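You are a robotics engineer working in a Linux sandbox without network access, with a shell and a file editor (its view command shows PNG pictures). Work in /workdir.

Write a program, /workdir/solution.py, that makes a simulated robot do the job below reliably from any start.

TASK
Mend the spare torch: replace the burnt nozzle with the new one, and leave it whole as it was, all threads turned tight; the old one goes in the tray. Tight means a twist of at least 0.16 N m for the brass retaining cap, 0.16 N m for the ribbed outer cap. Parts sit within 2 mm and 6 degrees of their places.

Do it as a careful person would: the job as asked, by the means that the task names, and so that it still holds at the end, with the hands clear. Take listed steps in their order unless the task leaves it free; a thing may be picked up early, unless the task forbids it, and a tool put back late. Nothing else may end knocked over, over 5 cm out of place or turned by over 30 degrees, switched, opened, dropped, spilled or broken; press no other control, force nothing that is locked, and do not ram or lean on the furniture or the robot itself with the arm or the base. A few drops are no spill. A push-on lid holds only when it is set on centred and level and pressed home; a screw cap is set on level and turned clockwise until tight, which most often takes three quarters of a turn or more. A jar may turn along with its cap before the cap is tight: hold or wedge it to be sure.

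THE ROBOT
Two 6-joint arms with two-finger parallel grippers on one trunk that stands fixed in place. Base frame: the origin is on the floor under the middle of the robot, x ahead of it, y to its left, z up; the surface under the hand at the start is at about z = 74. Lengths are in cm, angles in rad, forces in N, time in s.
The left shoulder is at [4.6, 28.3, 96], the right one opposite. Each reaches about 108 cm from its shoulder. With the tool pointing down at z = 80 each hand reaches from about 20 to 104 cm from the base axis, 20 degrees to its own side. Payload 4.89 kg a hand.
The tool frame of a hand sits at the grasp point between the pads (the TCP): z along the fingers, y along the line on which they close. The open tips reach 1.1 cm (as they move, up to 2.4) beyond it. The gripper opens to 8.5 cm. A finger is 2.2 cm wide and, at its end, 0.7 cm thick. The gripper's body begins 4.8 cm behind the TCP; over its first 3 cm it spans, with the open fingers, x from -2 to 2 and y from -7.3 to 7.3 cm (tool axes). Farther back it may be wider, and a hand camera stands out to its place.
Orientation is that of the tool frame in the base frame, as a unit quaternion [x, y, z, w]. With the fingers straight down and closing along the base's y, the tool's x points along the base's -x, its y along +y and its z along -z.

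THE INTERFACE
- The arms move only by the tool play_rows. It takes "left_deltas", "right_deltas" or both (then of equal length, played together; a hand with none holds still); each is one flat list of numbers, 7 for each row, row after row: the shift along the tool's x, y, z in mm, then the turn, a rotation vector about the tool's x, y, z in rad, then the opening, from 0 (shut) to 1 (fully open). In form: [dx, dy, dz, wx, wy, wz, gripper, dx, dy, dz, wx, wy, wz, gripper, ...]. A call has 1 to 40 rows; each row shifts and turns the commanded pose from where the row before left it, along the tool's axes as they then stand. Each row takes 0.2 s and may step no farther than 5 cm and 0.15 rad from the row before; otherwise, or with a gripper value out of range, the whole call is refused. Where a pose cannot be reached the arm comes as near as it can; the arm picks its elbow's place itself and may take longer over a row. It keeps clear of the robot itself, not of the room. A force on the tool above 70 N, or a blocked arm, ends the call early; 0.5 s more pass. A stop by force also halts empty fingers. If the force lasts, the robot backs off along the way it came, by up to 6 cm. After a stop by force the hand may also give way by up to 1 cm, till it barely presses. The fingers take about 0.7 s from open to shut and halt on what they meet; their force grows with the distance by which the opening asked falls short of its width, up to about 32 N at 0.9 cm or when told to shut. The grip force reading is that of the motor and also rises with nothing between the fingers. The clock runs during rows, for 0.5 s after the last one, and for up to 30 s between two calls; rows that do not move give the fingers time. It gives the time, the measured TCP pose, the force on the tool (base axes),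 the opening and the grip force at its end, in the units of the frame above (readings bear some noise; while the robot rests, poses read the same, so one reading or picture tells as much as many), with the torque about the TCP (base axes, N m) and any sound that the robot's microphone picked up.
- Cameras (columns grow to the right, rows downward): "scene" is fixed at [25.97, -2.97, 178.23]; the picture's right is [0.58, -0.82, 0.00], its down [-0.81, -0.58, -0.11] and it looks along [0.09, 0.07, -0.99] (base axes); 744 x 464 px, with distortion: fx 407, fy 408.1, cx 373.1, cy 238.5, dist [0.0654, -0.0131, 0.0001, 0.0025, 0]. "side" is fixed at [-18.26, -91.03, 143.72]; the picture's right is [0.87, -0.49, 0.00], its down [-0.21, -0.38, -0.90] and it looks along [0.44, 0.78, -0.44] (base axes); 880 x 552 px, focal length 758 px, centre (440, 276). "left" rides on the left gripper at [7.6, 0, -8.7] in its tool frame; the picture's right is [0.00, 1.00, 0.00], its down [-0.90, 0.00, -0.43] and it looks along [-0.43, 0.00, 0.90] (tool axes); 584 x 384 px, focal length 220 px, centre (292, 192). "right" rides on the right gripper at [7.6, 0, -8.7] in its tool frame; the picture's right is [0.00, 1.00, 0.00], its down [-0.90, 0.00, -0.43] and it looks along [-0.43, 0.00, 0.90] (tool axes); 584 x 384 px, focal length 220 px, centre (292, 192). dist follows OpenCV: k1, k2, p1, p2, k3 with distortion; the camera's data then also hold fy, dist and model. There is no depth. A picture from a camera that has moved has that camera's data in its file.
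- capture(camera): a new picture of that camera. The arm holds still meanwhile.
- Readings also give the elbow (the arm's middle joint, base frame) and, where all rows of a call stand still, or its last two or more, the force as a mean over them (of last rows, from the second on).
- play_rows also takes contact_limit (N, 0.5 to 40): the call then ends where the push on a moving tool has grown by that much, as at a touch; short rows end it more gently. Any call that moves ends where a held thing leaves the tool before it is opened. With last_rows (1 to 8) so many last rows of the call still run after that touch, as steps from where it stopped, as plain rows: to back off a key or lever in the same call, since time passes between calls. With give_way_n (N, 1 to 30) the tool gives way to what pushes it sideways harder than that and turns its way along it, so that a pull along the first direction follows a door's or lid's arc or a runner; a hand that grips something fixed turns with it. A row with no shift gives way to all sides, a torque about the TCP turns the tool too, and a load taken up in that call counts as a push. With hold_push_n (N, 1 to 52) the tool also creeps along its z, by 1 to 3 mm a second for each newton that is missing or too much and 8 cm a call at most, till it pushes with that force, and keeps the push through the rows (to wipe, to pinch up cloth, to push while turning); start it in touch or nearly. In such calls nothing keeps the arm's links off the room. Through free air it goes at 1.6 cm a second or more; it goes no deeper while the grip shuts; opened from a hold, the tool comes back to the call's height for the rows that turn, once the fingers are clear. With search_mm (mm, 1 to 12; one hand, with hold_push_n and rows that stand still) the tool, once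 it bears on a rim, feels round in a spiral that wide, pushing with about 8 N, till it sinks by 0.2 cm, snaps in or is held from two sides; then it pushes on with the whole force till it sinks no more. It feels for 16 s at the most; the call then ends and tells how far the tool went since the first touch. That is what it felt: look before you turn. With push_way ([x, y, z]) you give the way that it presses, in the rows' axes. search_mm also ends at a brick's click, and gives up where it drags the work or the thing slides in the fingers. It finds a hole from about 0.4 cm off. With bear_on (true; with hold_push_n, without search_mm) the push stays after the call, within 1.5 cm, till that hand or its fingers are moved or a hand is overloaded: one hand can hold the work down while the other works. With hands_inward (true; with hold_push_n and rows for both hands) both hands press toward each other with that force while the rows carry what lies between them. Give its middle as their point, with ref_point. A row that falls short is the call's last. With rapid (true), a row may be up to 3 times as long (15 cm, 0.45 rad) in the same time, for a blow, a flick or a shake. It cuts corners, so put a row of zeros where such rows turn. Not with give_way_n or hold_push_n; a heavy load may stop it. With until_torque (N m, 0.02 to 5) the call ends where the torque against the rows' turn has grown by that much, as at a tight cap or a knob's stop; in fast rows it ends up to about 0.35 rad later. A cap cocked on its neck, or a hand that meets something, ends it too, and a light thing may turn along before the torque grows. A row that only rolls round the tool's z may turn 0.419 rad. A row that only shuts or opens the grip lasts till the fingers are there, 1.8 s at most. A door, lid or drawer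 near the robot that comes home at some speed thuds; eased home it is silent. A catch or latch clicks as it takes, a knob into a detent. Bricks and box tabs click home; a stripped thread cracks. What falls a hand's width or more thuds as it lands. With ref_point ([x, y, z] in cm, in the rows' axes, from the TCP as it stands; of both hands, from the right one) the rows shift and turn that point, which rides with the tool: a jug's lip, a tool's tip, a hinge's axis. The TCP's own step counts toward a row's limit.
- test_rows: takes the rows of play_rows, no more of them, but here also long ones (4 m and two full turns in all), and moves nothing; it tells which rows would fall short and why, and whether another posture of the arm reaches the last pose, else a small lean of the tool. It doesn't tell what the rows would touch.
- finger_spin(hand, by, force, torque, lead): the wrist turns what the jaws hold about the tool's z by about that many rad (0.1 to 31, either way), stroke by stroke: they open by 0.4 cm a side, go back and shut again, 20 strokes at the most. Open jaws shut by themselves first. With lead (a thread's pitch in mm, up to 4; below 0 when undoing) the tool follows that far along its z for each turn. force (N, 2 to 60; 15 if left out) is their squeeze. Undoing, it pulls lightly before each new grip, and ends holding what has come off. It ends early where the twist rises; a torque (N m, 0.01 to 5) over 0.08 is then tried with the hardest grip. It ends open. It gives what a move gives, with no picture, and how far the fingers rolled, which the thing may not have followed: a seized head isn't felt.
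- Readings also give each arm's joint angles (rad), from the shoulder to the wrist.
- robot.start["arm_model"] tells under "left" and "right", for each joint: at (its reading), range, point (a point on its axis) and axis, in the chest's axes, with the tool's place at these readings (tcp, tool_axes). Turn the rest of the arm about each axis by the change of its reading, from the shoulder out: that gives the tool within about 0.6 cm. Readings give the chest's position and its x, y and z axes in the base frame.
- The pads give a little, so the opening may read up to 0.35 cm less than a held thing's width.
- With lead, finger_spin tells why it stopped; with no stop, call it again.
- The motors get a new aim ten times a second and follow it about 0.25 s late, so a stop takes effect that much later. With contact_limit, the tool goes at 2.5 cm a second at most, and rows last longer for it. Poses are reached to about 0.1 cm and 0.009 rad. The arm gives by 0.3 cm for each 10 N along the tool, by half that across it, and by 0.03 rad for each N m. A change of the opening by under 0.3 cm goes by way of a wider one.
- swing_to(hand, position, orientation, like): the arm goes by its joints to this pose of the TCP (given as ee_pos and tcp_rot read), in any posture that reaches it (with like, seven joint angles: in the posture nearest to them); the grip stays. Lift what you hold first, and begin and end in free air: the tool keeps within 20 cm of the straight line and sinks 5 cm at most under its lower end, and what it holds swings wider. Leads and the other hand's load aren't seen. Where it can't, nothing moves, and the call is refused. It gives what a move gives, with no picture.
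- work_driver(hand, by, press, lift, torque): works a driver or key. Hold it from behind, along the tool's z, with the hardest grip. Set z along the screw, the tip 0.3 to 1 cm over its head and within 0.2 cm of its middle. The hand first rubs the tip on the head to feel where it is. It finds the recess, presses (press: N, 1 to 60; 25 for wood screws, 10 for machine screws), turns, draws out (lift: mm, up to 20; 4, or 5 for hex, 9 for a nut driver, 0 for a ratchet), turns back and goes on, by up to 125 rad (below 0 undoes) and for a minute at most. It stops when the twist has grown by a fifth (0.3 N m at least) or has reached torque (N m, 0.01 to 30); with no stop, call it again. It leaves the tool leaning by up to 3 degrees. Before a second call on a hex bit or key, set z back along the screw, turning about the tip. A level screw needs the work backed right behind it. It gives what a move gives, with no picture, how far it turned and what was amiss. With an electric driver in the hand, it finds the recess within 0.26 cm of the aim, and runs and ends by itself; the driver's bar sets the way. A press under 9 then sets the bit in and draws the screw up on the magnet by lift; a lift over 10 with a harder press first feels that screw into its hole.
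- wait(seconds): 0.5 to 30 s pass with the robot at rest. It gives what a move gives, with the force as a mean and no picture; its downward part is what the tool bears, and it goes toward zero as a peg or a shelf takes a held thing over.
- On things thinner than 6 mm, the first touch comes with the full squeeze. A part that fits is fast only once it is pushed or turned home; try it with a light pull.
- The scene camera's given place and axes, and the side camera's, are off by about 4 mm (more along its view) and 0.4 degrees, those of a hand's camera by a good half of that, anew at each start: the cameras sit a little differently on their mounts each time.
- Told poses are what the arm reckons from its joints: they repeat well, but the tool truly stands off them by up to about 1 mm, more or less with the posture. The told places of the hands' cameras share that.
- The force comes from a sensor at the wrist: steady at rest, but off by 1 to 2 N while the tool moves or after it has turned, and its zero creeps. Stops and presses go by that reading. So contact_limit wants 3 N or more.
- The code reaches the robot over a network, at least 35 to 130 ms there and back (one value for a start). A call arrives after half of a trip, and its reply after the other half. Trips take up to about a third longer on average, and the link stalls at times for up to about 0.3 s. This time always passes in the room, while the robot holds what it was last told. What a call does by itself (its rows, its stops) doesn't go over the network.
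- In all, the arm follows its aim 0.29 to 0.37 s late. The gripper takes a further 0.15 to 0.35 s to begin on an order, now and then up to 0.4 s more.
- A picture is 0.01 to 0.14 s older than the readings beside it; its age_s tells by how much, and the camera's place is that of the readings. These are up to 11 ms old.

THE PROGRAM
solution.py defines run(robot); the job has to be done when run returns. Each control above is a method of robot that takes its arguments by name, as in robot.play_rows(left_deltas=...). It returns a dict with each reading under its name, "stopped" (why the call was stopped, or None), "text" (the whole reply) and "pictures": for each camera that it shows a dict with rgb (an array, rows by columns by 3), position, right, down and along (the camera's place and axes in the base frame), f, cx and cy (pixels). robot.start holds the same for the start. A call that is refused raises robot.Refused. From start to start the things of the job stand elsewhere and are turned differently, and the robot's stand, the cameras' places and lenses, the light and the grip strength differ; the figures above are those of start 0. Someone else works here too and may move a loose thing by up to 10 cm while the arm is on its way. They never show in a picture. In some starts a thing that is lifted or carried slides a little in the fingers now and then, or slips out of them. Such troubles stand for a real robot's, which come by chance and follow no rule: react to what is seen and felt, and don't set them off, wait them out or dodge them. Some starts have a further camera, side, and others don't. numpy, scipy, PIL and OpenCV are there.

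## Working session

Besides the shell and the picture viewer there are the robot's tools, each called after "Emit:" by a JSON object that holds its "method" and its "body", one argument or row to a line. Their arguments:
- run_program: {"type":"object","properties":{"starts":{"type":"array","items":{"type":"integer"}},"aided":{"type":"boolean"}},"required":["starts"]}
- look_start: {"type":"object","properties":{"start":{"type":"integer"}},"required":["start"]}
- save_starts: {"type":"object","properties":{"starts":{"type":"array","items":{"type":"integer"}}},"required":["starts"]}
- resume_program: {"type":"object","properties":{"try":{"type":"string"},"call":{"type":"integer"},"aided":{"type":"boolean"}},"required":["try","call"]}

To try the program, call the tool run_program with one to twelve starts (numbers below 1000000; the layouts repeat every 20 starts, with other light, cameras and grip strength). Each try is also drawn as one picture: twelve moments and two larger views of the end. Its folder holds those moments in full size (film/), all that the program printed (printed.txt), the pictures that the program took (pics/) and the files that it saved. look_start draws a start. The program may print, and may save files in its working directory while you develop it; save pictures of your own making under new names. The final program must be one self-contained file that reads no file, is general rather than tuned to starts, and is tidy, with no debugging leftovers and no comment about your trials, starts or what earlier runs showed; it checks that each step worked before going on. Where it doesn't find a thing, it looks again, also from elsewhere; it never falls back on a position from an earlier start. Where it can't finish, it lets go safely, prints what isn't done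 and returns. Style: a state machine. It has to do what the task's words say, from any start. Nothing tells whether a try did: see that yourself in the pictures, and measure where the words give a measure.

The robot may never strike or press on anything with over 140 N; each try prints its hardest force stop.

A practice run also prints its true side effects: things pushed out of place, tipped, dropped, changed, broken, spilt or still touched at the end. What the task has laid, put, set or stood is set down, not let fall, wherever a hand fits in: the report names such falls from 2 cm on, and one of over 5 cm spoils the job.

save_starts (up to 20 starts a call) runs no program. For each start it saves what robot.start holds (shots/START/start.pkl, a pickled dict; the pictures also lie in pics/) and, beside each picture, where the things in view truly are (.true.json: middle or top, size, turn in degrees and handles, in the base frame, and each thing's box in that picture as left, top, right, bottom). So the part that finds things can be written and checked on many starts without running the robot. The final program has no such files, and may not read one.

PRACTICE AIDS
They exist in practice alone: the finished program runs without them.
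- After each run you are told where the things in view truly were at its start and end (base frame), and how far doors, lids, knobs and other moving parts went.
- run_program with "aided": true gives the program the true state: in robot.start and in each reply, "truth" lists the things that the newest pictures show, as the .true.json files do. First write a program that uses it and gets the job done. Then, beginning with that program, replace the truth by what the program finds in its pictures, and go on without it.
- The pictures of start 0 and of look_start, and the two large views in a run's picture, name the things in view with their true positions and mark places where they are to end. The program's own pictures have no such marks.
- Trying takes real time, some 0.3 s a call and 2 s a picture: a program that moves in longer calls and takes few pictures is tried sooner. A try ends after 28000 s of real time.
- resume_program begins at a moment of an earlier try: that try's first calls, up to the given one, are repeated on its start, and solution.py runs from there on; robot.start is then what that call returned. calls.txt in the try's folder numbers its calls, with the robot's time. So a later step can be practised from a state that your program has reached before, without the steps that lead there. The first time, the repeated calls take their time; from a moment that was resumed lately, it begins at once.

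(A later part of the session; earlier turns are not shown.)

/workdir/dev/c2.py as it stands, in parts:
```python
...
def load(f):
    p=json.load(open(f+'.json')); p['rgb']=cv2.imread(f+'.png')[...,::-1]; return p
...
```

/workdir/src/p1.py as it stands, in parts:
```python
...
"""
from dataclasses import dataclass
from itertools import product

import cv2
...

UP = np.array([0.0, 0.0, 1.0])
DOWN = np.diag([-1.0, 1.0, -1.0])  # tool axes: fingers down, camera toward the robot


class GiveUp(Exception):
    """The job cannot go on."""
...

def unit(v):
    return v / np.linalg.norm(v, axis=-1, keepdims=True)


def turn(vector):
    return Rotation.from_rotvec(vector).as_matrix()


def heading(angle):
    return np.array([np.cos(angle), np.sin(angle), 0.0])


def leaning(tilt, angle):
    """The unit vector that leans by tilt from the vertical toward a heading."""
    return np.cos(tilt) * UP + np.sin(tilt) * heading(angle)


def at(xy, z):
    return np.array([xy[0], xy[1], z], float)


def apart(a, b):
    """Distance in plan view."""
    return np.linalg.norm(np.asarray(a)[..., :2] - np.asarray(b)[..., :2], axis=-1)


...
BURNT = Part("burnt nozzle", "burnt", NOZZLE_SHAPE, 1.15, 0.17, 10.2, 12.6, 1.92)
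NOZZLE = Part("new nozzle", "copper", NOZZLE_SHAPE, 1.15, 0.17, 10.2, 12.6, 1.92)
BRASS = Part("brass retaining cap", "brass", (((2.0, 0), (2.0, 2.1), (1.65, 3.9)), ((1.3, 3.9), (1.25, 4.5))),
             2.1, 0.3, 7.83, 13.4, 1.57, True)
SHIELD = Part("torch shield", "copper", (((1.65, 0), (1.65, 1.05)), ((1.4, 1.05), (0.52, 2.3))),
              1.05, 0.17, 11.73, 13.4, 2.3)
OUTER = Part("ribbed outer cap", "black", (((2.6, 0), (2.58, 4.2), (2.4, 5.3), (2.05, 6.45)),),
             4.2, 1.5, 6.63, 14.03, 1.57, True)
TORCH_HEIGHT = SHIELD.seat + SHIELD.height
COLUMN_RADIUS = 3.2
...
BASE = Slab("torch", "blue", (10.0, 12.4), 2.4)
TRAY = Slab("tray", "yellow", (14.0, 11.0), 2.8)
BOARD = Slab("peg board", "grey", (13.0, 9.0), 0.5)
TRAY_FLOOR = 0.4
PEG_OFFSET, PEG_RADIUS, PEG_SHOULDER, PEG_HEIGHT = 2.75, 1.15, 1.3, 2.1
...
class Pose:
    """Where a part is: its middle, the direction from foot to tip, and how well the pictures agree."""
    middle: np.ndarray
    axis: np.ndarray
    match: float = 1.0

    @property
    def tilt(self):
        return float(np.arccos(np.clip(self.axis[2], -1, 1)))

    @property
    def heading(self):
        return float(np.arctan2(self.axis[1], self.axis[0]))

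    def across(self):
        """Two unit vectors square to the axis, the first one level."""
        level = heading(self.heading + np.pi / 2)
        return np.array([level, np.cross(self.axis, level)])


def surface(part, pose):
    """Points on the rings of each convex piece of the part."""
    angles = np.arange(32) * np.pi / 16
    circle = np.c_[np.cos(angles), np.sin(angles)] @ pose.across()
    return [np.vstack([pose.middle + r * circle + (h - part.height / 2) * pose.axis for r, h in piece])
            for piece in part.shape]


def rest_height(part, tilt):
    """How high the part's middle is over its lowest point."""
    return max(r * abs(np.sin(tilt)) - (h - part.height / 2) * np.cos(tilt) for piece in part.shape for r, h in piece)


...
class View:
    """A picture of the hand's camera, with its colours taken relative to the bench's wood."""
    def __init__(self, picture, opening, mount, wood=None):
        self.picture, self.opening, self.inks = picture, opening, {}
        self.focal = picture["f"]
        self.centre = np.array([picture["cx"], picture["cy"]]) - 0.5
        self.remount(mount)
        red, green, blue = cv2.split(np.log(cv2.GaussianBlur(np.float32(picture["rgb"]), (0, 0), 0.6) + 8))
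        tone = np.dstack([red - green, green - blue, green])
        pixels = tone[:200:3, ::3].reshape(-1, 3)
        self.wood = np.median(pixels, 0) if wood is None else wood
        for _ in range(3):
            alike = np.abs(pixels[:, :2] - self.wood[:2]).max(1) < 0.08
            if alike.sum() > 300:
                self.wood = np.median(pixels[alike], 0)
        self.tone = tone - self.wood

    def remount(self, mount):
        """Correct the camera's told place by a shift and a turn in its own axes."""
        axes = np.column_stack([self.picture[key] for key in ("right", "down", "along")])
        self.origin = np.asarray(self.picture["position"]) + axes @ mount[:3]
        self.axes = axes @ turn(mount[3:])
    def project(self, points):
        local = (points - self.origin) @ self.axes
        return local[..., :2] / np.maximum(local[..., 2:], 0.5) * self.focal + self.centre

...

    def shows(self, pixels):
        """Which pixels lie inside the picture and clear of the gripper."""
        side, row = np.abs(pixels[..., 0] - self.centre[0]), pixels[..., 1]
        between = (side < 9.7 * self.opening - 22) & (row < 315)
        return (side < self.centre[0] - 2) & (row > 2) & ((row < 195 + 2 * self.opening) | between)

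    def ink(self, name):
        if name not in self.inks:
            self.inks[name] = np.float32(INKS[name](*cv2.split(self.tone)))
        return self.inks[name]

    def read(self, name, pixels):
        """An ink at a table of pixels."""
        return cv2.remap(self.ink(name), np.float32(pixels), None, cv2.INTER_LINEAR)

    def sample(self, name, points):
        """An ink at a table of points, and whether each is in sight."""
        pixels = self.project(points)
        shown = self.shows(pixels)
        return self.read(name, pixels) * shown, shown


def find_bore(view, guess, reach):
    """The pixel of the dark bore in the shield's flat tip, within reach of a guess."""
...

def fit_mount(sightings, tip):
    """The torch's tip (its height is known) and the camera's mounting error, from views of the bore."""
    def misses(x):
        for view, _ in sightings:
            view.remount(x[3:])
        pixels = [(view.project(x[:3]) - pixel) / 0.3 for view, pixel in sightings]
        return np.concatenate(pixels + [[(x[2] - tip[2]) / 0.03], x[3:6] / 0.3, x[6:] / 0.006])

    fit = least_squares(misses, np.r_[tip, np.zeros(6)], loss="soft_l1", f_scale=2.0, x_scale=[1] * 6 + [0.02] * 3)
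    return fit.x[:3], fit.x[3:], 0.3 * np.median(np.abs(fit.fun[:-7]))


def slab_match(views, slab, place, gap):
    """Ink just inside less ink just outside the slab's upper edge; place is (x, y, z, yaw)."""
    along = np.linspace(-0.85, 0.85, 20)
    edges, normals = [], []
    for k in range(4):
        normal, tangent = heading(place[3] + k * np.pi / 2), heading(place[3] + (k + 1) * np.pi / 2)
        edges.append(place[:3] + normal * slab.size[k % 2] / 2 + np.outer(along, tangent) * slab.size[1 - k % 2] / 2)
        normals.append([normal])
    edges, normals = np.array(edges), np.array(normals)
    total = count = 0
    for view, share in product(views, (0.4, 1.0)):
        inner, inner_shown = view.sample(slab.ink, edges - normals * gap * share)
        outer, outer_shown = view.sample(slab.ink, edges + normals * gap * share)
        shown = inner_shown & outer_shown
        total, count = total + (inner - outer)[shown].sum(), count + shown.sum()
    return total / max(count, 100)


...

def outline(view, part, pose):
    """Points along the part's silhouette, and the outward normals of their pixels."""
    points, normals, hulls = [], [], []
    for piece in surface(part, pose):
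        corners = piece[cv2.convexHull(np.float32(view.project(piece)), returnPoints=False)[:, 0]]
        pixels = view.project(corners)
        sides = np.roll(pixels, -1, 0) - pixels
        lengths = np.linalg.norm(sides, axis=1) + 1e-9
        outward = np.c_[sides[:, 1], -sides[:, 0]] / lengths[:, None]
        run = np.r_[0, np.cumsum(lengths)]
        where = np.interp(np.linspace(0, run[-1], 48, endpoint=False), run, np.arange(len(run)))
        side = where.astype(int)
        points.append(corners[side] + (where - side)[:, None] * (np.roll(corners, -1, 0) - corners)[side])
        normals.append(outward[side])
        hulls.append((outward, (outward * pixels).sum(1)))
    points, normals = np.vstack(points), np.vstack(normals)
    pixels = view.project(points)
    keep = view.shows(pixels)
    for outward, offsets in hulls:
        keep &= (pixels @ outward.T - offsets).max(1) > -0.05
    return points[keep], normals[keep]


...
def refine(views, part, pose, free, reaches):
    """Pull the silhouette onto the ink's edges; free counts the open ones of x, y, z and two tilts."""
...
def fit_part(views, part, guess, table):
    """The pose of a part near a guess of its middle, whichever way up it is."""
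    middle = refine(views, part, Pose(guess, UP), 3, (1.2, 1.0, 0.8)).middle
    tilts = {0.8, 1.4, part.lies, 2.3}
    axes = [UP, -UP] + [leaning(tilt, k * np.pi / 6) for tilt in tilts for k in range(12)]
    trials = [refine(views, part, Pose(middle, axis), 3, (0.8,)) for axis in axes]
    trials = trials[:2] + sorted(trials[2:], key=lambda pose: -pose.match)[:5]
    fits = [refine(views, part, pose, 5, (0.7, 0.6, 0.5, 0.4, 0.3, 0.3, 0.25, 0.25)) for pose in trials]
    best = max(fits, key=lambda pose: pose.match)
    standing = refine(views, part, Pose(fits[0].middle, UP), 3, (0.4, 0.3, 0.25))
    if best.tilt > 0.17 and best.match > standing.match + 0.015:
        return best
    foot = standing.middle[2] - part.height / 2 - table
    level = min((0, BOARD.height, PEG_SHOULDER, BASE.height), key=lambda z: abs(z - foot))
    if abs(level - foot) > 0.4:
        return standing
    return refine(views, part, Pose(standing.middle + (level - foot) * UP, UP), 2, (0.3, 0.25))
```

View /workdir/pics/m1.png

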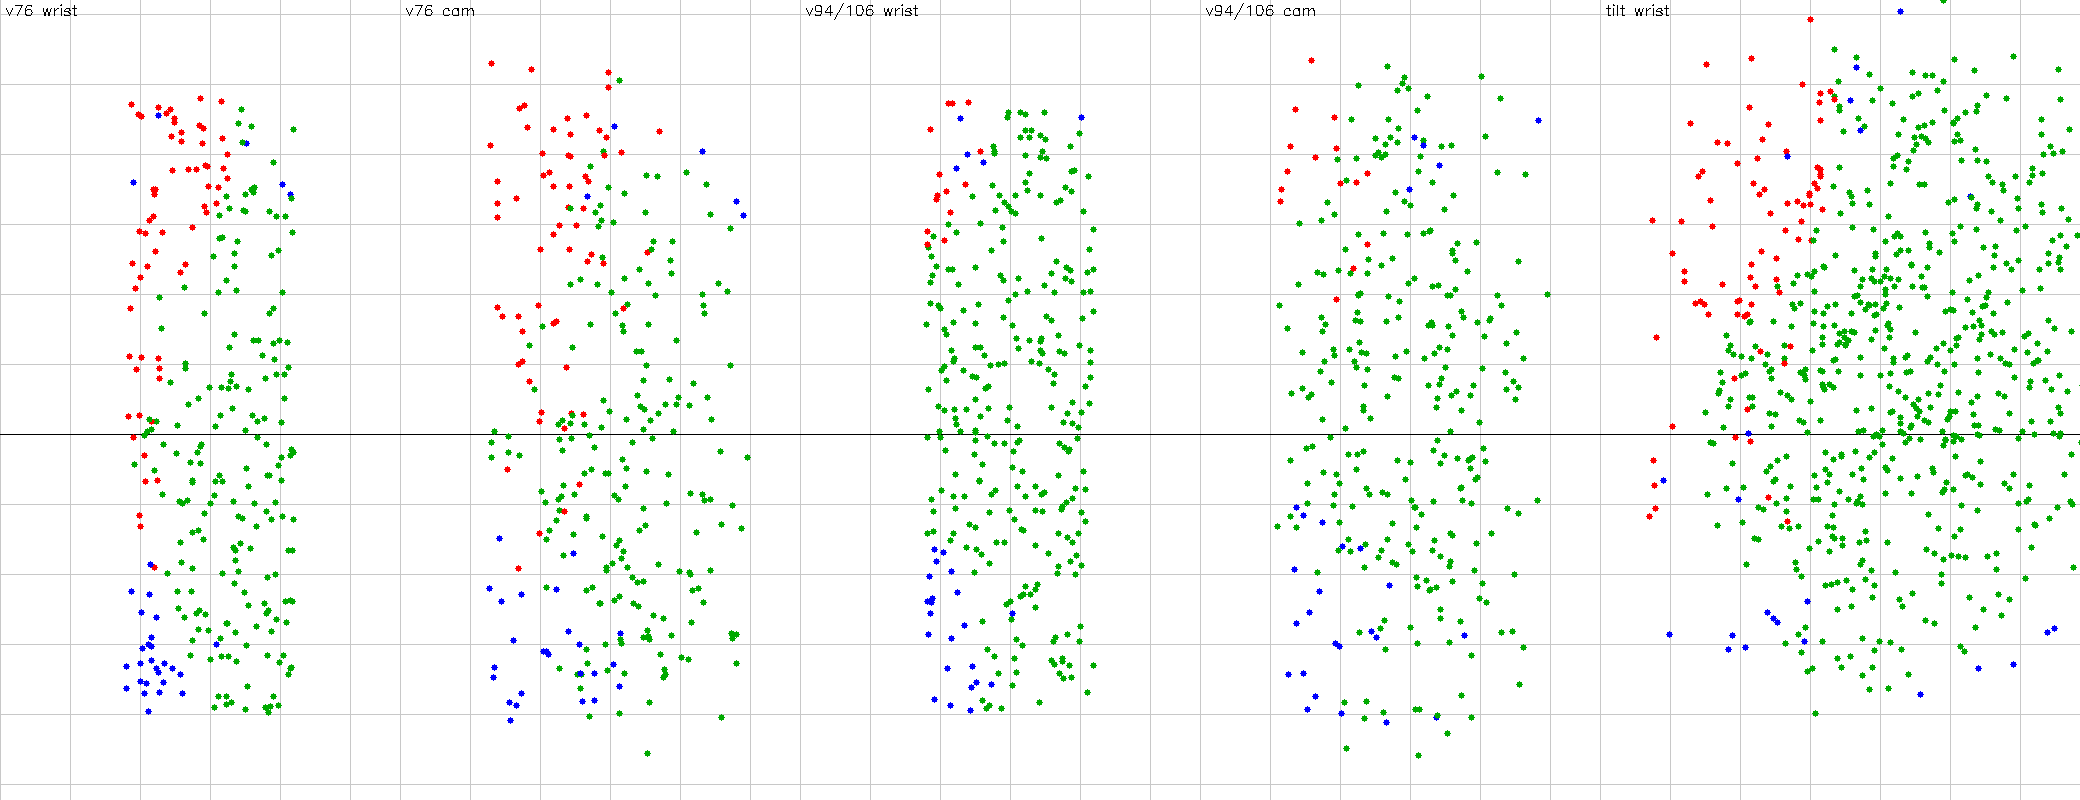

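```bash
cd /workdir && python - <<'E'
s=open('src/p1.py').read()
s=s.replace('''from dataclasses import dataclass
from itertools import product
''','''from collections import Counter
from dataclasses import dataclass
from enum import Enum, auto
from itertools import islice, product
''')
s=s.replace('''DOWN = np.diag([-1.0, 1.0, -1.0])  # tool axes: fingers down, camera toward the robot
''','')
s=s.replace('''        self.picture, self.opening, self.inks = picture, opening, {}
''','''        self.picture, self.inks = picture, {}
''')
s=s.replace('''        self.tone = tone - self.wood

''','''        self.tone = tone - self.wood
        row, column = np.indices(green.shape)
        between_fingers = (np.abs(column - self.centre[0]) < 9.7 * opening - 22) & (row < 315)
        self.sight = np.pad(np.uint8((row < 195 + 2 * opening) | between_fingers)[2:-2, 2:-2], 2)

''')
a=s.index('    def shows(self'); b=s.index('    def ink(self')
s=s[:a]+'''    def hide(self, points):
        """Disregard what lies behind the hull of these points."""
        cv2.fillConvexPoly(self.sight, cv2.convexHull(np.int32(self.project(points))), 0)

    def shows(self, pixels):
        """Which pixels lie inside the picture, clear of the gripper and not hidden."""
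        index = np.clip(np.int32(pixels + 0.5), 0, np.array(self.sight.shape[::-1]) - 1)
        return self.sight[index[..., 1], index[..., 0]] > 0

'''+s[b:]
a=s.index('def slab_match('); b=s.index('def outline(')
s=s[:a]+'''def plan_view(views, ink, z):
    """An ink over the bench's cells at height z, a layer for each view, masked where it is out of sight."""
    values, shown = zip(*(view.sample(ink, CELLS + z * UP) for view in views))
    return np.ma.array(values, mask=np.logical_not(shown))


def box_distance(points, place, size):
    """Distance in plan view from the edge of a rectangle at (x, y, z, yaw), negative inside."""
    x, y = points[..., 0] - place[..., 0], points[..., 1] - place[..., 1]
    cos, sin, half = np.cos(place[..., 3]), np.sin(place[..., 3]), np.asarray(size) / 2
    along, across = np.abs(x * cos + y * sin) - half[..., 0], np.abs(y * cos - x * sin) - half[..., 1]
    return np.hypot(np.maximum(along, 0), np.maximum(across, 0)) + np.minimum(np.maximum(along, across), 0)


def slab_match(views, slab, place, gap):
    """Ink just inside less ink just outside the slab's outline; place is (x, y, top, yaw)."""
    along = np.linspace(-0.8, 0.8, 20)
    edges, normals = [], []
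    for k in range(4):
        normal, tangent = heading(place[3] + k * np.pi / 2), heading(place[3] + (k + 1) * np.pi / 2)
        edges.append(place[:3] + normal * slab.size[k % 2] / 2 + np.outer(along, tangent) * slab.size[1 - k % 2] / 2)
        normals.append([normal])
    edges, normals = np.array(edges), np.array(normals)
    total = count = 0
    for view, share in product(views, (0.4, 1.0)):
        wall_in_sight = ((view.origin - edges) * normals).sum(-1, keepdims=True) > 0
        rim = edges - wall_in_sight * slab.height * UP
        inner, inner_shown = view.sample(slab.ink, rim - normals * gap * share)
        outer, outer_shown = view.sample(slab.ink, rim + normals * gap * share)
        shown = inner_shown & outer_shown
        total, count = total + (inner - outer) * shown, count + shown
    return np.mean(total / np.maximum(count, 1))


def find_slab(views, slab, table):
    """The slab's place as (x, y, top, yaw), or None if the views don't show it."""
    top = table + slab.height
    ink = np.float32(plan_view(views, slab.ink, top).mean(0).filled(0))
    patch, trials = CELLS[:57, :57] - CELLS[28, 28], []
    for yaw in np.arange(18) * np.pi / 18:
        edge = box_distance(patch, np.array([0, 0, 0, yaw]), slab.size)
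        score = cv2.filter2D(ink, -1, np.float32(-np.sign(edge) * (np.abs(edge) < 1.4)))
        trials.append((score.max(), *CELLS.reshape(-1, 3)[score.argmax(), :2], top, yaw))
    place = np.array(max(trials)[1:])

    def moved(x):
        return place + [x[0], x[1], 0, x[2] / 6]

    for gap in (1.2, 0.5, 0.2):
        simplex = np.vstack([np.zeros(3), gap * np.eye(3)])
        place = moved(minimize(lambda x: -slab_match(views, slab, moved(x), gap), np.zeros(3), method="Nelder-Mead",
                               options={"initial_simplex": simplex, "xatol": gap / 50, "fatol": 1e-3}).x)
    return place if slab_match(views, slab, place, 0.9) > 0.55 else None


'''+s[b:]
s=s.replace('''UP = np.array([0.0, 0.0, 1.0])
''','''UP = np.array([0.0, 0.0, 1.0])
CELL = 0.4
CELLS = np.dstack(np.meshgrid(np.arange(10, 85, CELL), np.arange(-70, 70, CELL), [0.0], indexing="ij"))
''')
s=s.replace('''def fit_mount(sightings, tip):
    """The torch's tip (its height is known) and the camera's mounting error, from views of the bore."""''','''def fit_mount(sightings, tip, slack):
    """The torch's tip, whose height is known to within slack, and the camera's mounting error."""''')
s=s.replace("(x[2] - tip[2]) / 0.03]","(x[2] - tip[2]) / slack]")
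a=s.index('    if best.tilt > 0.17 and best.match')
s=s[:a]+'''    upright = best.tilt < 0.17 or best.match < standing.match + 0.015
    pose = standing if upright else best
    lowest = pose.middle[2] - rest_height(part, pose.tilt) - table
    level = min((0, BOARD.height, PEG_SHOULDER, BASE.height), key=lambda z: abs(z - lowest))
    if abs(level - lowest) > 0.4:
        return pose
    return refine(views, part, Pose(pose.middle + (level - lowest) * UP, pose.axis), 2, (0.3, 0.25))
'''
open('src/p1.py','w').write(s)
E
cat > src/p2.py <<'E'


# ---------------------------------------------------------------- the bench

def distance_map(mask):
    """For each cell, how far it is to the nearest one outside the mask."""
    return CELL * cv2.distanceTransform(np.uint8(mask), cv2.DIST_L2, 5)


def peaks(score, least, spacing):
    """The cells where a score peaks, best first."""
    while score.max() > least:
        cell = CELLS.reshape(-1, 3)[score.argmax()]
        yield cell
        score = np.where(apart(CELLS, cell) < spacing, least, score)


class Bench:
    """What is known about the bench top and the things on it."""

    def __init__(self):
        self.table = 74.0
        self.slabs, self.parts, self.clutter = {}, {}, []
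        self.eccentricity = np.zeros(2)  # of the torch's axis from the middle of its base
        self.inland = self.open_air = np.full(CELLS.shape[:2], np.inf)

    @property
    def axis(self):
        return self.slabs[BASE][:2] + self.eccentricity

    def seated(self, part, lift=0.0):
        """The middle of a part on the torch, raised by lift from its seat."""
        return at(self.axis, self.table + part.seat + part.height / 2 + lift)

    def column(self):
        """Points around the upright body of the torch."""
        rings = ((COLUMN_RADIUS, BASE.height), (COLUMN_RADIUS, 4.5), (2.9, 11.5), (2.3, TORCH_HEIGHT))
        return np.array([at(self.axis, self.table + h) + r * heading(k * np.pi / 8) for r, h in rings for k in range(16)])

    def locate(self, views, slab):
        """Update a slab's place; tell whether the views show it."""
        place = find_slab(views, slab, self.table)
        if place is not None:
            self.slabs[slab] = place
        return place is not None

    def map_out(self, views):
        """Find the bench top, and the big strange things on it that the hand has to keep away from."""
        wood = plan_view(views, "wood", self.table).max(0).filled(0) > 0.5
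        for slab, place in self.slabs.items():
            wood |= box_distance(CELLS, place, slab.size) < 1.0
        wood = cv2.morphologyEx(np.uint8(wood), cv2.MORPH_OPEN, np.ones((7, 7)))
        wood = cv2.morphologyEx(np.pad(wood, 21), cv2.MORPH_CLOSE, np.ones((21, 21)))[21:-21, 21:-21] > 0
        strange = ~wood & (np.cumsum(wood, 0) > 0)
        self.inland = distance_map(np.pad(wood[1:-1, 1:-1], 1))
        self.open_air = distance_map(~strange) - distance_map(strange)

    def blocks(self, without):
        """The known things as upright blocks, one a row: x, y, top, yaw, length, width, rounding."""
        blocks = [(*self.axis, self.table + TORCH_HEIGHT, 0, 0, 0, COLUMN_RADIUS), (*self.slabs[BASE], *BASE.size, 0)]
        if TRAY in self.slabs:
            place = self.slabs[TRAY]
            for k in range(4):
                yaw = place[3] + k * np.pi / 2
                blocks.append((*place[:3] + heading(yaw) * (TRAY.size[k % 2] / 2 - 0.15), yaw, 0, TRAY.size[1 - k % 2], 0.2))
        if BOARD in self.slabs:
            place = self.slabs[BOARD]
            blocks.append((*place, *BOARD.size, 0))
            for offset in (-PEG_OFFSET, PEG_OFFSET):
                blocks.append((*at(place[:3] + offset * heading(place[3]), self.table + PEG_HEIGHT), 0, 0, 0, PEG_RADIUS))
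        for part, pose in self.parts.items():
            if part is not without:
                top = pose.middle + rest_height(part, np.pi - pose.tilt) * UP
                blocks.append((*top, pose.heading, part.height * np.sin(pose.tilt), 0, part.radius))
        return np.array(blocks + [(*at(spot, self.table + 4), 0, 0, 0, 3) for spot in self.clutter])

    def room(self, balls, without):
        """The least gap between the hand's balls and anything on the bench but one part."""
        centres, radii, weights = balls[:, :3], balls[:, 3], balls[:, 4]
        bottoms = centres[:, 2] - radii
        blocks = self.blocks(without)[:, None]
        beside = box_distance(centres, blocks[..., :4], blocks[..., 4:6]) - blocks[..., 6] - radii
        known = np.maximum(beside, (bottoms - blocks[..., 2]) * weights)
        index = np.clip(np.int32((centres - CELLS[0, 0])[:, :2] / CELL), 0, np.array(CELLS.shape[:2]) - 1)
        strange = self.open_air[index[:, 0], index[:, 1]] + (centres[:, 2] - self.table) / 2 - 1.1 * radii
        return min(known.min(), strange.min(), ((bottoms - self.table) * weights).min())

    def spots(self, part):
        """Free places to set a part down, best first."""
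        gap = np.min([box_distance(CELLS, block[:4], block[4:6]) - block[6] for block in self.blocks(part)], 0)
        merit = (np.minimum(gap, 7) + 0.5 * np.minimum(self.inland, 12) + np.minimum(CELLS[..., 0] - 32, 0)
                 - 0.15 * apart(CELLS, self.axis))
        free = np.minimum(gap, self.inland - 2) > part.radius + 2
        return peaks(np.where(free, merit, -10), -10, 6)

    def is_bare(self, view, spot):
        wood = plan_view([view], "wood", self.table)[0][apart(CELLS, spot) < 3.5]
        return wood.count() > 0 and wood.mean() > 0.9

    def sightings(self, views, part):
        """Guesses of the part's middle from where its ink shows, best first."""
        z = self.table + min(part.radius, part.height / 2)
        layers = [np.float32(plan_view(views, part.ink, z + lift).min(0).filled(0)) for lift in (0, 2)]
        score = np.max([cv2.GaussianBlur(layer, (0, 0), 0.6 * part.radius / CELL) for layer in layers], 0)
        for other, pose in self.parts.items():
            score[(apart(CELLS, pose.middle) < other.radius + 0.5) & (other is not part)] = 0
        return (at(cell, z) for cell in peaks(score * (self.inland > 0), 0.15, part.width + 1))

    def in_tray(self, pose):
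        inside = box_distance(pose.middle, self.slabs[TRAY], TRAY.size) < -1.0
        return inside and pose.middle[2] < self.table + TRAY.height
E
cat > dev/t2.py <<'E'
import pickle,time
exec(open('src/p1.py').read()+open('src/p2.py').read())
np.set_printoptions(precision=2,suppress=True,linewidth=200)
ims=[]
for s in(2,5,9,14):
    DB=pickle.load(open(f'runs/011_start{s}/db.pkl','rb'))
    V=[View(d['pic'],d['open'],np.zeros(6)) for d in DB[:3]]; B=Bench(); T=DB[2]['truth']
    t0=time.time(); print(s,B.locate(V[:1],BASE),B.slabs[BASE],slab_match(V[:1],BASE,B.slabs[BASE],0.9),T['torch shield']['centre'],time.time()-t0)
    for v in V: v.hide(B.column())
    for sl,n in((BASE,'spare torch head'),(TRAY,'tray'),(BOARD,'nozzle peg board')):
        print('  ',sl.name,B.locate(V,sl),B.slabs[sl][:2]-T[n]['centre'][:2],np.degrees(B.slabs[sl][3]).round(),T[n]['yaw'],slab_match(V,sl,B.slabs[sl],0.9).round(2))
    B.map_out(V)
    for p in (NOZZLE,SHIELD,BURNT,BRASS,OUTER): print('  ',p.name,[c[:2] for c in B.sightings(V,p)])
    print('   true',T['new nozzle']['centre'])
    B.parts[NOZZLE]=Pose(np.array(T['new nozzle']['centre']),UP)
    im=np.dstack([np.uint8(B.open_air<0)*200,np.uint8(np.clip(B.inland*12+60*(B.inland>0),0,255)),np.uint8(plan_view(V,'wood',74).max(0).filled(0)*120)])
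    for b in B.blocks(None): im[np.abs(box_distance(CELLS,b[:4],b[4:6])-b[6])<0.25]=255
    for p in (OUTER,SHIELD,BRASS):
        c=next(B.spots(p)); B.parts[p]=Pose(at(c,76),UP); im[apart(CELLS,c)<p.radius]=(0,0,255)
    ims.append(cv2.resize(im,None,fx=2,fy=2))
cv2.imwrite('pics/m1.png',np.vstack([np.hstack(ims[:2]),np.hstack(ims[2:])]))
E
python dev/t2.py
```

```text
2 True [38.14 -4.83 76.4  -0.  ] 0.8481900990358554 [38.0, -5.0, 86.9] 0.10640954971313477
   torch True [0.16 0.37] 0.0 -90.0 0.9
   tray True [0.24 0.1 ] 8.0 -82.0 0.97
   peg board True [0.17 0.14] -1.0 -91.0 0.99
   new nozzle [array([44.8,  8.4])]
   torch shield [array([44.8,  8.4])]
   burnt nozzle [array([44.8,  8.4]), array([ 48.8, -68.4]), array([ 46.8, -65.6])]
   brass retaining cap [array([ 41.2, -25.2]), array([ 36.4, -23.6]), array([ 37.6, -28.8]), array([ 44.8, -21.6]), array([ 45.6, -27.6]), array([ 40., -20.]), array([ 42. , -31.2]), array([ 32.8, -27.2]), array([ 49.2, -24. ])]
   ribbed outer cap [array([ 59.2, -14. ]), array([ 52.4, -52.4]), array([49.6, 50.8]), array([32.4, 50.8])]
   true [44.7, 8.3, 75.6]
5 True [43.33 -0.4  76.4   0.  ] 0.8487780242227018 [43.0, 0.0, 86.9] 0.08679413795471191
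   torch True [ 0.2  -0.35] -0.0 -90.0 0.92
   tray True [ 0.3 -0.3] 161.0 -108.0 0.92
   peg board True [ 0.13 -0.47] -2.0 -92.0 0.94
   new nozzle [array([34. , 12.4])]
   torch shield [array([34. , 12.4])]
   burnt nozzle [array([34. , 12.4]), array([ 53.6, -64.4]), array([ 51.6, -61.6])]
   brass retaining cap [array([ 37.2, -22. ]), array([ 32.8, -19.6]), array([ 39.6, -26.4]), array([ 42. , -20.4]), array([ 37.2, -16.8]), array([ 32.8, -24.8]), array([ 32.8, -14.4]), array([ 28.4, -22.4])]
   ribbed outer cap [array([49.6, 54.8]), array([23.6,  3.6]), array([36.8, 54.8]), array([23.6, 40.4]), array([23.6, 15.6]), array([ 23.6, -12.8]), array([23.6, 29.2]), array([ 23.6, -26. ]), array([84.4, 20.4]), array([23.6, 22.8]), array([27.6, 53.6]), array([23.6, -2.8]), array([23.6, 46.8])]
   true [33.5, 12.6, 75.6]
9 True [42.95 -4.91 76.4   0.01] 0.7856904877095076 [43.0, -5.0, 86.9] 0.09078145027160645
   torch True [-0.11  0.09] 0.0 -90.0 0.84
   tray True [-0.1   0.04] 0.0 -89.0 0.93
   peg board True [-0.21  0.23] 153.0 -117.0 0.94
   new nozzle [array([31.6, 15.6])]
   torch shield [array([31.6, 15.6])]
   burnt nozzle [array([ 53.6, -69.6]), array([ 52.4, -66.4]), array([31.6, 15.6]), array([22.8,  3.6]), array([ 74.4, -16. ])]
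   brass retaining cap [array([ 44. , -28.8]), array([ 48.8, -27.2]), array([ 47.6, -32.4]), array([ 40.4, -32.4]), array([ 40. , -25.6]), array([ 45.2, -23.6]), array([ 52.4, -30.8]), array([ 51.2, -22.8])]
   ribbed outer cap [array([22.8,  3.6]), array([48.8, 51.6]), array([ 22.8, -15.2]), array([ 22.8, -29.2]), array([22.8, 14. ]), array([36.8, 51.6]), array([22.8, 40.8]), array([22.8, 26. ]), array([22.8, 32.4]), array([54.4, -9.6])]
   true [31.5, 15.2, 75.6]
14 True [38.25  0.14 76.4   0.  ] 0.937886920850724 [38.0, 0.0, 86.9] 0.09050226211547852
   torch True [0.27 0.19] -0.0 -90.0 0.91
   tray True [0.32 0.09] 159.0 -111.0 0.95
   peg board True [0.15 0.1 ] -1.0 -92.0 0.98
   new nozzle [array([42. , 24.4])]
   torch shield [array([42. , 24.4])]
   burnt nozzle [array([42. , 24.4]), array([ 49.2, -64. ]), array([ 47.2, -61.2]), array([79.6, 16.8])]
   brass retaining cap [array([ 30.8, -24.4]), array([ 33.2, -28.8]), array([ 36. , -24.4]), array([ 26.4, -26.8]), array([ 28.4, -20. ]), array([ 38.4, -28.8]), array([ 35.6, -33.2]), array([ 28.8, -31.2]), array([ 33.6, -20. ])]
   ribbed outer cap [array([50.4, 56. ]), array([44.4, 54. ]), array([32.4, 55.6]), array([ 52. , -46.4]), array([ 56.8, -17.6]), array([74. , 15.2]), array([22.4, 54.4])]
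   true [41.7, 24.3, 76.1]
```

View /workdir/pics/m1.png

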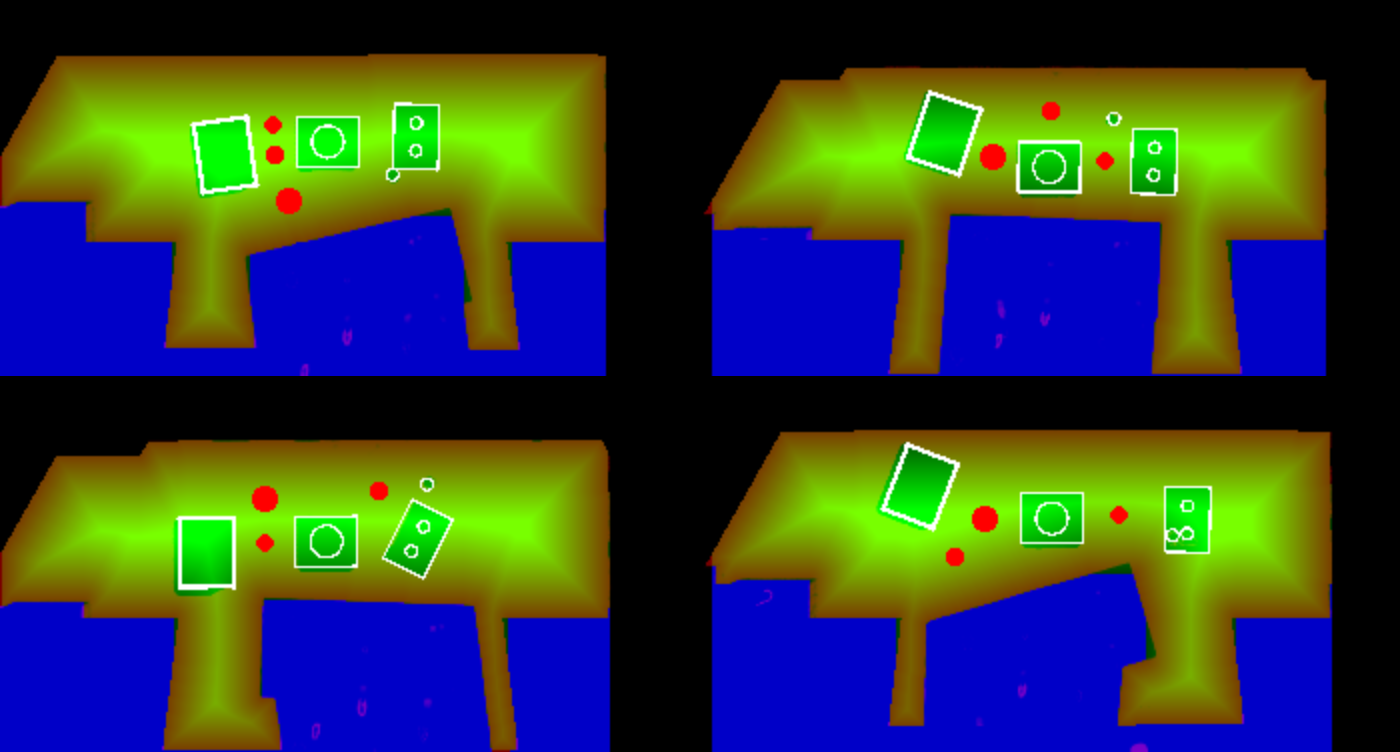

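```bash
cd /workdir && python - <<'E'
s=open('src/p2.py').read()
a=s.index('    def sightings('); b=s.index('    def in_tray(')
s=s[:a]+'''    def sightings(self, views, part, near):
        """Guesses of the part's middle from where its ink shows, the plainest and nearest first."""
        z = self.table + min(part.radius, part.height / 2)
        blur = 0.6 * part.radius / CELL
        layers = [np.float32(plan_view(views, part.ink, z + lift).min(0).filled(0)) for lift in (0, 2)]
        score = np.max([cv2.GaussianBlur(ink, (0, 0), blur) - cv2.GaussianBlur(ink, (0, 0), 3 * blur) for ink in layers], 0)
        for other, pose in self.parts.items():
            score[(apart(CELLS, pose.middle) < other.radius + 0.5) & (other is not part)] = 0
        if part is BRASS:  # it cannot be told from the yellow tray
            score[box_distance(CELLS, self.slabs[TRAY], TRAY.size) < 1] = 0
        score *= (score > 0.12) * (self.inland > 1.2) / (1 + apart(CELLS, near) / 25)
        return (at(cell, z) for cell in peaks(score, 0, part.width + 1))

'''+s[b:]
s=s.replace('''        merit = (np.minimum(gap, 7) + 0.5 * np.minimum(self.inland, 12) + np.minimum(CELLS[..., 0] - 32, 0)
                 - 0.15 * apart(CELLS, self.axis))''','''        merit = (2 * np.minimum(gap, 6.5) + 0.5 * np.minimum(self.inland, 11) + np.minimum(CELLS[..., 0] - 31, 0)
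                 - 0.15 * apart(CELLS, self.axis))''')
open('src/p2.py','w').write(s)
E
cat > src/p3.py <<'E'


# ---------------------------------------------------------------- the hand

FULL_OPENING = 8.5
PLAY = 1.3  # by how much the open fingers are wider than a part
ROLL_LIMIT = 2.8
CAMERA_OFFSET = 7.6
WRIST_LENGTH, WRIST_OFFSET, WRIST_RADIUS = 24.2, 10.0, 5.5


def finger_reach(opening):
    """How far the finger tips stand beyond the TCP."""
    return np.sqrt(5.68 ** 2 - (opening / 2 - 0.55) ** 2) - 3.2


@dataclass
class Stance:
    """A pose of the tool."""
    position: np.ndarray
    axes: np.ndarray

    @property
    def back(self):
        """The direction from the fingers to the wrist."""
        return -self.axes[:, 2]

    def shifted(self, step):
        return Stance(self.position + step, self.axes)

    def at_height(self, z):
        return Stance(at(self.position, z), self.axes)


class Hand:
    """The left hand. Every move is reckoned from the measured pose."""

    def __init__(self, robot):
        self.robot = robot
        model = robot.start["arm_model"]["left"]
        points = np.array(model["point"])
        self.pivot = robot.start["chest position"] + points[0] @ robot.start["chest axes"]
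        self.sidestep = (points[0] - points[6]) @ model["axis"][1]
        self.aim = FULL_OPENING
        self.load, self.span, self.offset = None, 0.0, np.zeros(3)
        self.note(robot.start)

    def note(self, reply):
        self.now = Stance(np.array(reply["left_ee_pos"]), Rotation.from_quat(reply["left_tcp_rot"]).as_matrix())
        self.roll = reply["left_joint angles"][6]
        self.opening = reply["left_opening"]
        self.twist = reply["left_moment"][2]
        self.stopped = reply["stopped"] or ""

    def wrist(self, position, back):
        """The wrist's centre, the axis of the elbow and that of the wrist's middle joint."""
        centre = position + WRIST_LENGTH * back
        x, y, _ = centre - self.pivot
        elbow_axis = heading(np.arctan2(y, x) + np.arcsin(min(self.sidestep / np.hypot(x, y), 1)) + np.pi / 2)
        return centre, elbow_axis, unit(np.cross(elbow_axis, back))

    def stance(self, position, roll=0.0, back=UP):
        """The tool's pose with the last joint at the angle roll."""
        x = -turn(roll * back) @ self.wrist(position, back)[2]
        return Stance(position, np.column_stack([x, np.cross(x, back), -back]))

    def roll_of(self, stance):
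        x, y, _ = self.wrist(stance.position, stance.back)[2] @ stance.axes
        return np.arctan2(-y, -x)

    def gripping(self, part, middle, roll=0.0):
        """The pose in which an upright part is gripped from above."""
        return self.stance(middle + (part.grip + finger_reach(part.width) - part.height / 2) * UP, roll)

    def carrying(self, middle, roll=0.0):
        """The pose that brings the middle of the held, upright part to a place."""
        return self.stance(middle - self.stance(middle, roll).axes @ self.offset, roll)

    def balls(self, stance, openings):
        """Hand and wrist as balls, one a row: x, y, z, radius, and how much a cm of room beneath counts."""
        local = [(0, 0, -7.2, 2.6, 1), (0, 5.3, -6.5, 2.1, 1), (0, -5.3, -6.5, 2.1, 1),
                 (0, 0, -11, 4.2, 1), (0, 0, -17, 4.5, 1), (8.1, 0, -9.8, 3, 1)]
        finger = ((-0.75, 0.35, 0.35, 0.35), (0, 0.35, 0.35, 0.35), (0.75, 0.35, 0.35, 0.35),
                  (-0.5, 0.6, 1.9, 0.6), (0.5, 0.6, 1.9, 0.6), (0, 1.0, 3.8, 1.3), (0, 1.8, 5.8, 1.8))
        for opening, side, (x, out, up, radius) in product(openings, (-1, 1), finger):
            local.append((x, side * (opening / 2 + out), finger_reach(opening) - up, radius, 10))
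        balls = np.array(local, float)
        balls[:, :3] = stance.position + balls[:, :3] @ stance.axes.T
        centre, elbow_axis, middle_axis = self.wrist(stance.position, stance.back)
        joint = centre - WRIST_OFFSET * middle_axis
        return np.vstack([balls] + [(*p, WRIST_RADIUS, 0.5) for p in (centre, joint, joint + self.sidestep * elbow_axis)])

    def leeway(self, stance):
        """Roughly how far the pose is from the robot's own body and from the last joint's stops."""
        centre = stance.position + WRIST_LENGTH * stance.back
        return min(apart(centre, self.pivot) - 26, apart(centre, self.pivot * (1, -1, 1)) - 24, centre[0] - 22,
                   20 * (ROLL_LIMIT + 0.15 - abs(self.roll_of(stance)))) / 2

    def rows(self, start, goal, count):
        """Rows from one pose to another, with the last joint turning evenly."""
        way = zip(np.linspace(start.position, goal.position, count + 1),
                  np.linspace(self.roll_of(start), self.roll_of(goal), count + 1),
                  unit(np.linspace(start.back, goal.back, count + 1)))
        way = [self.stance(*point) for point in way]
        return [[*10 * (b.position - a.position) @ a.axes, *Rotation.from_matrix(a.axes.T @ b.axes).as_rotvec()]
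                for a, b in zip(way, way[1:])]

    def flatten(self, rows):
        return [float(value) for row in rows for value in (*row, self.aim / FULL_OPENING)]

    def can_reach(self, *stances):
        """Whether the arm can go through these poses, one after the other."""
        rows = [row for a, b in zip((self.now,) + stances, stances) for row in self.rows(a, b, 3)]
        try:
            return "fall short" not in self.robot.test_rows(left_deltas=self.flatten(rows))["text"]
        except self.robot.Refused:
            return False

    def play(self, rows, **options):
        """Play rows; tell whether they were stopped early."""
        for first in range(0, len(rows), 40):
            self.note(self.robot.play_rows(left_deltas=self.flatten(rows[first:first + 40]), **options))
            if self.load and (self.opening < self.span - 0.6 or "left the tool" in self.stopped):
                raise Dropped
            if self.stopped:
                return True
        return False

    def glide(self, goal, step, rest=0, **options):
        """Go straight to a pose in rows of at most step; tell whether that was stopped early."""
        count = int(np.linalg.norm(goal.position - self.now.position) / step) + 1
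        rows = self.rows(self.now, goal, count)
        while np.linalg.norm(np.array(rows)[:, 3:], axis=1).max() > 0.145:
            count += 1 + count // 4
            rows = self.rows(self.now, goal, count)
        return self.play(rows + [[0] * 6] * rest, **options)

    def move(self, goal, step=4.0):
        """Go to a pose through free air."""
        for _ in range(3):
            if self.glide(goal, step, rest=1):
                raise Blocked(self.stopped)
            if np.linalg.norm(goal.position - self.now.position) < 0.5 and np.abs(goal.axes - self.now.axes).max() < 0.04:
                return
        raise Blocked("the arm falls short")

    def rise(self, z):
        if self.now.position[2] < z - 0.5:
            self.move(self.now.at_height(z), 2.5)

    def feel(self, goal, step=0.2, force=4.0):
        """Creep to a pose, correcting the course on the way; tell whether something was touched first."""
        start = self.now.position
        legs = int(np.linalg.norm(goal.position - start) / (7 * step)) + 1
        along = (start - goal.position) @ goal.back * goal.back if apart(start, goal.position) > 0.6 else \
            (start - goal.position) * UP
        return any(self.glide(goal.shifted(along * left / legs), step, contact_limit=force)
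                   for left in reversed(range(legs)))

    def spin(self, roll, pitch=0.0, **options):
        """Turn the last joint to an angle, following a right-hand thread; tell by how much it turned."""
        before = self.roll
        count = int(abs(roll - before) / 0.41) + 1
        angle = (roll - before) / count
        self.play([[0, 0, -10 * pitch * angle / (2 * np.pi), 0, 0, -angle]] * count, **options)
        return self.roll - before

    def open(self, opening):
        self.load = None
        opening = min(opening, FULL_OPENING)
        if opening != self.aim:
            self.aim = opening
            self.play([[0] * 6])

    def grasp(self, part, middle, span=None):
        """Shut the fingers on a part, and check by the opening that it is between them."""
        span = span or part.width
        self.open(0)
        if abs(self.opening - span) > 0.5:
            self.play([[0] * 6] * 3)
        if abs(self.opening - span) > 0.5:
            self.open(max(span, self.opening) + PLAY)
            raise Dropped
        self.load, self.span = part, self.opening
        self.offset = (middle - self.now.position) @ self.now.axes * (1, 0, 1)

    def release(self):
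        self.open(max(self.span, self.load.width) + PLAY)

    def still_holds(self):
        """Let the fingers finish closing, and tell whether the part is still between them."""
        part, self.load = self.load, None
        self.play([[0] * 6] * 4)
        if self.opening > 0.5:
            self.load, self.span = part, self.opening
        return self.load is not None
E
cat > src/p4.py <<'E'


# ---------------------------------------------------------------- the job

PITCH = 0.15
THREAD_ANGLE = 6 * np.pi
THREAD_DEPTH = PITCH * THREAD_ANGLE / (2 * np.pi)
TWIST_AIM, TWIST_ENOUGH = 0.26, 0.23  # N m, well over the 0.16 asked for
TRAVEL, OVERVIEW = 20.0, 32.0  # heights of the TCP over the table
HOVER = 5.5  # how far short of a grip the last look is taken
AMPLE = 1.5  # room around the hand beyond which more is of no use
FIRST_LOOK = (33.0, 8.0)
RIGHT_HAND_REST = np.array([50.0, -45.0, 135.0])


class State(Enum):
    SURVEY = auto()
    MEASURE_TORCH = auto()
    NEXT_STEP = auto()
    TAKE_OFF = auto()
    PUT_ASIDE = auto()
    PUT_IN_TRAY = auto()
    FIND = auto()
    STAND_UP = auto()
    PICK_UP = auto()
    PUT_ON = auto()
    SETTLE = auto()
    TIGHTEN = auto()
    RECOVER = auto()
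    PROBE_TORCH = auto()
    DONE = auto()


class Goal(Enum):
    BENCH = "stand the {} on the bench"
    TRAY = "leave the {} in the tray"
    TORCH = "fit the {} to the torch"


# The part, where it is to go, and the state that begins the step. The last one only checks, if all is well.
STEPS = (
    (NOZZLE, Goal.BENCH, State.FIND),
    (OUTER, Goal.BENCH, State.TAKE_OFF),
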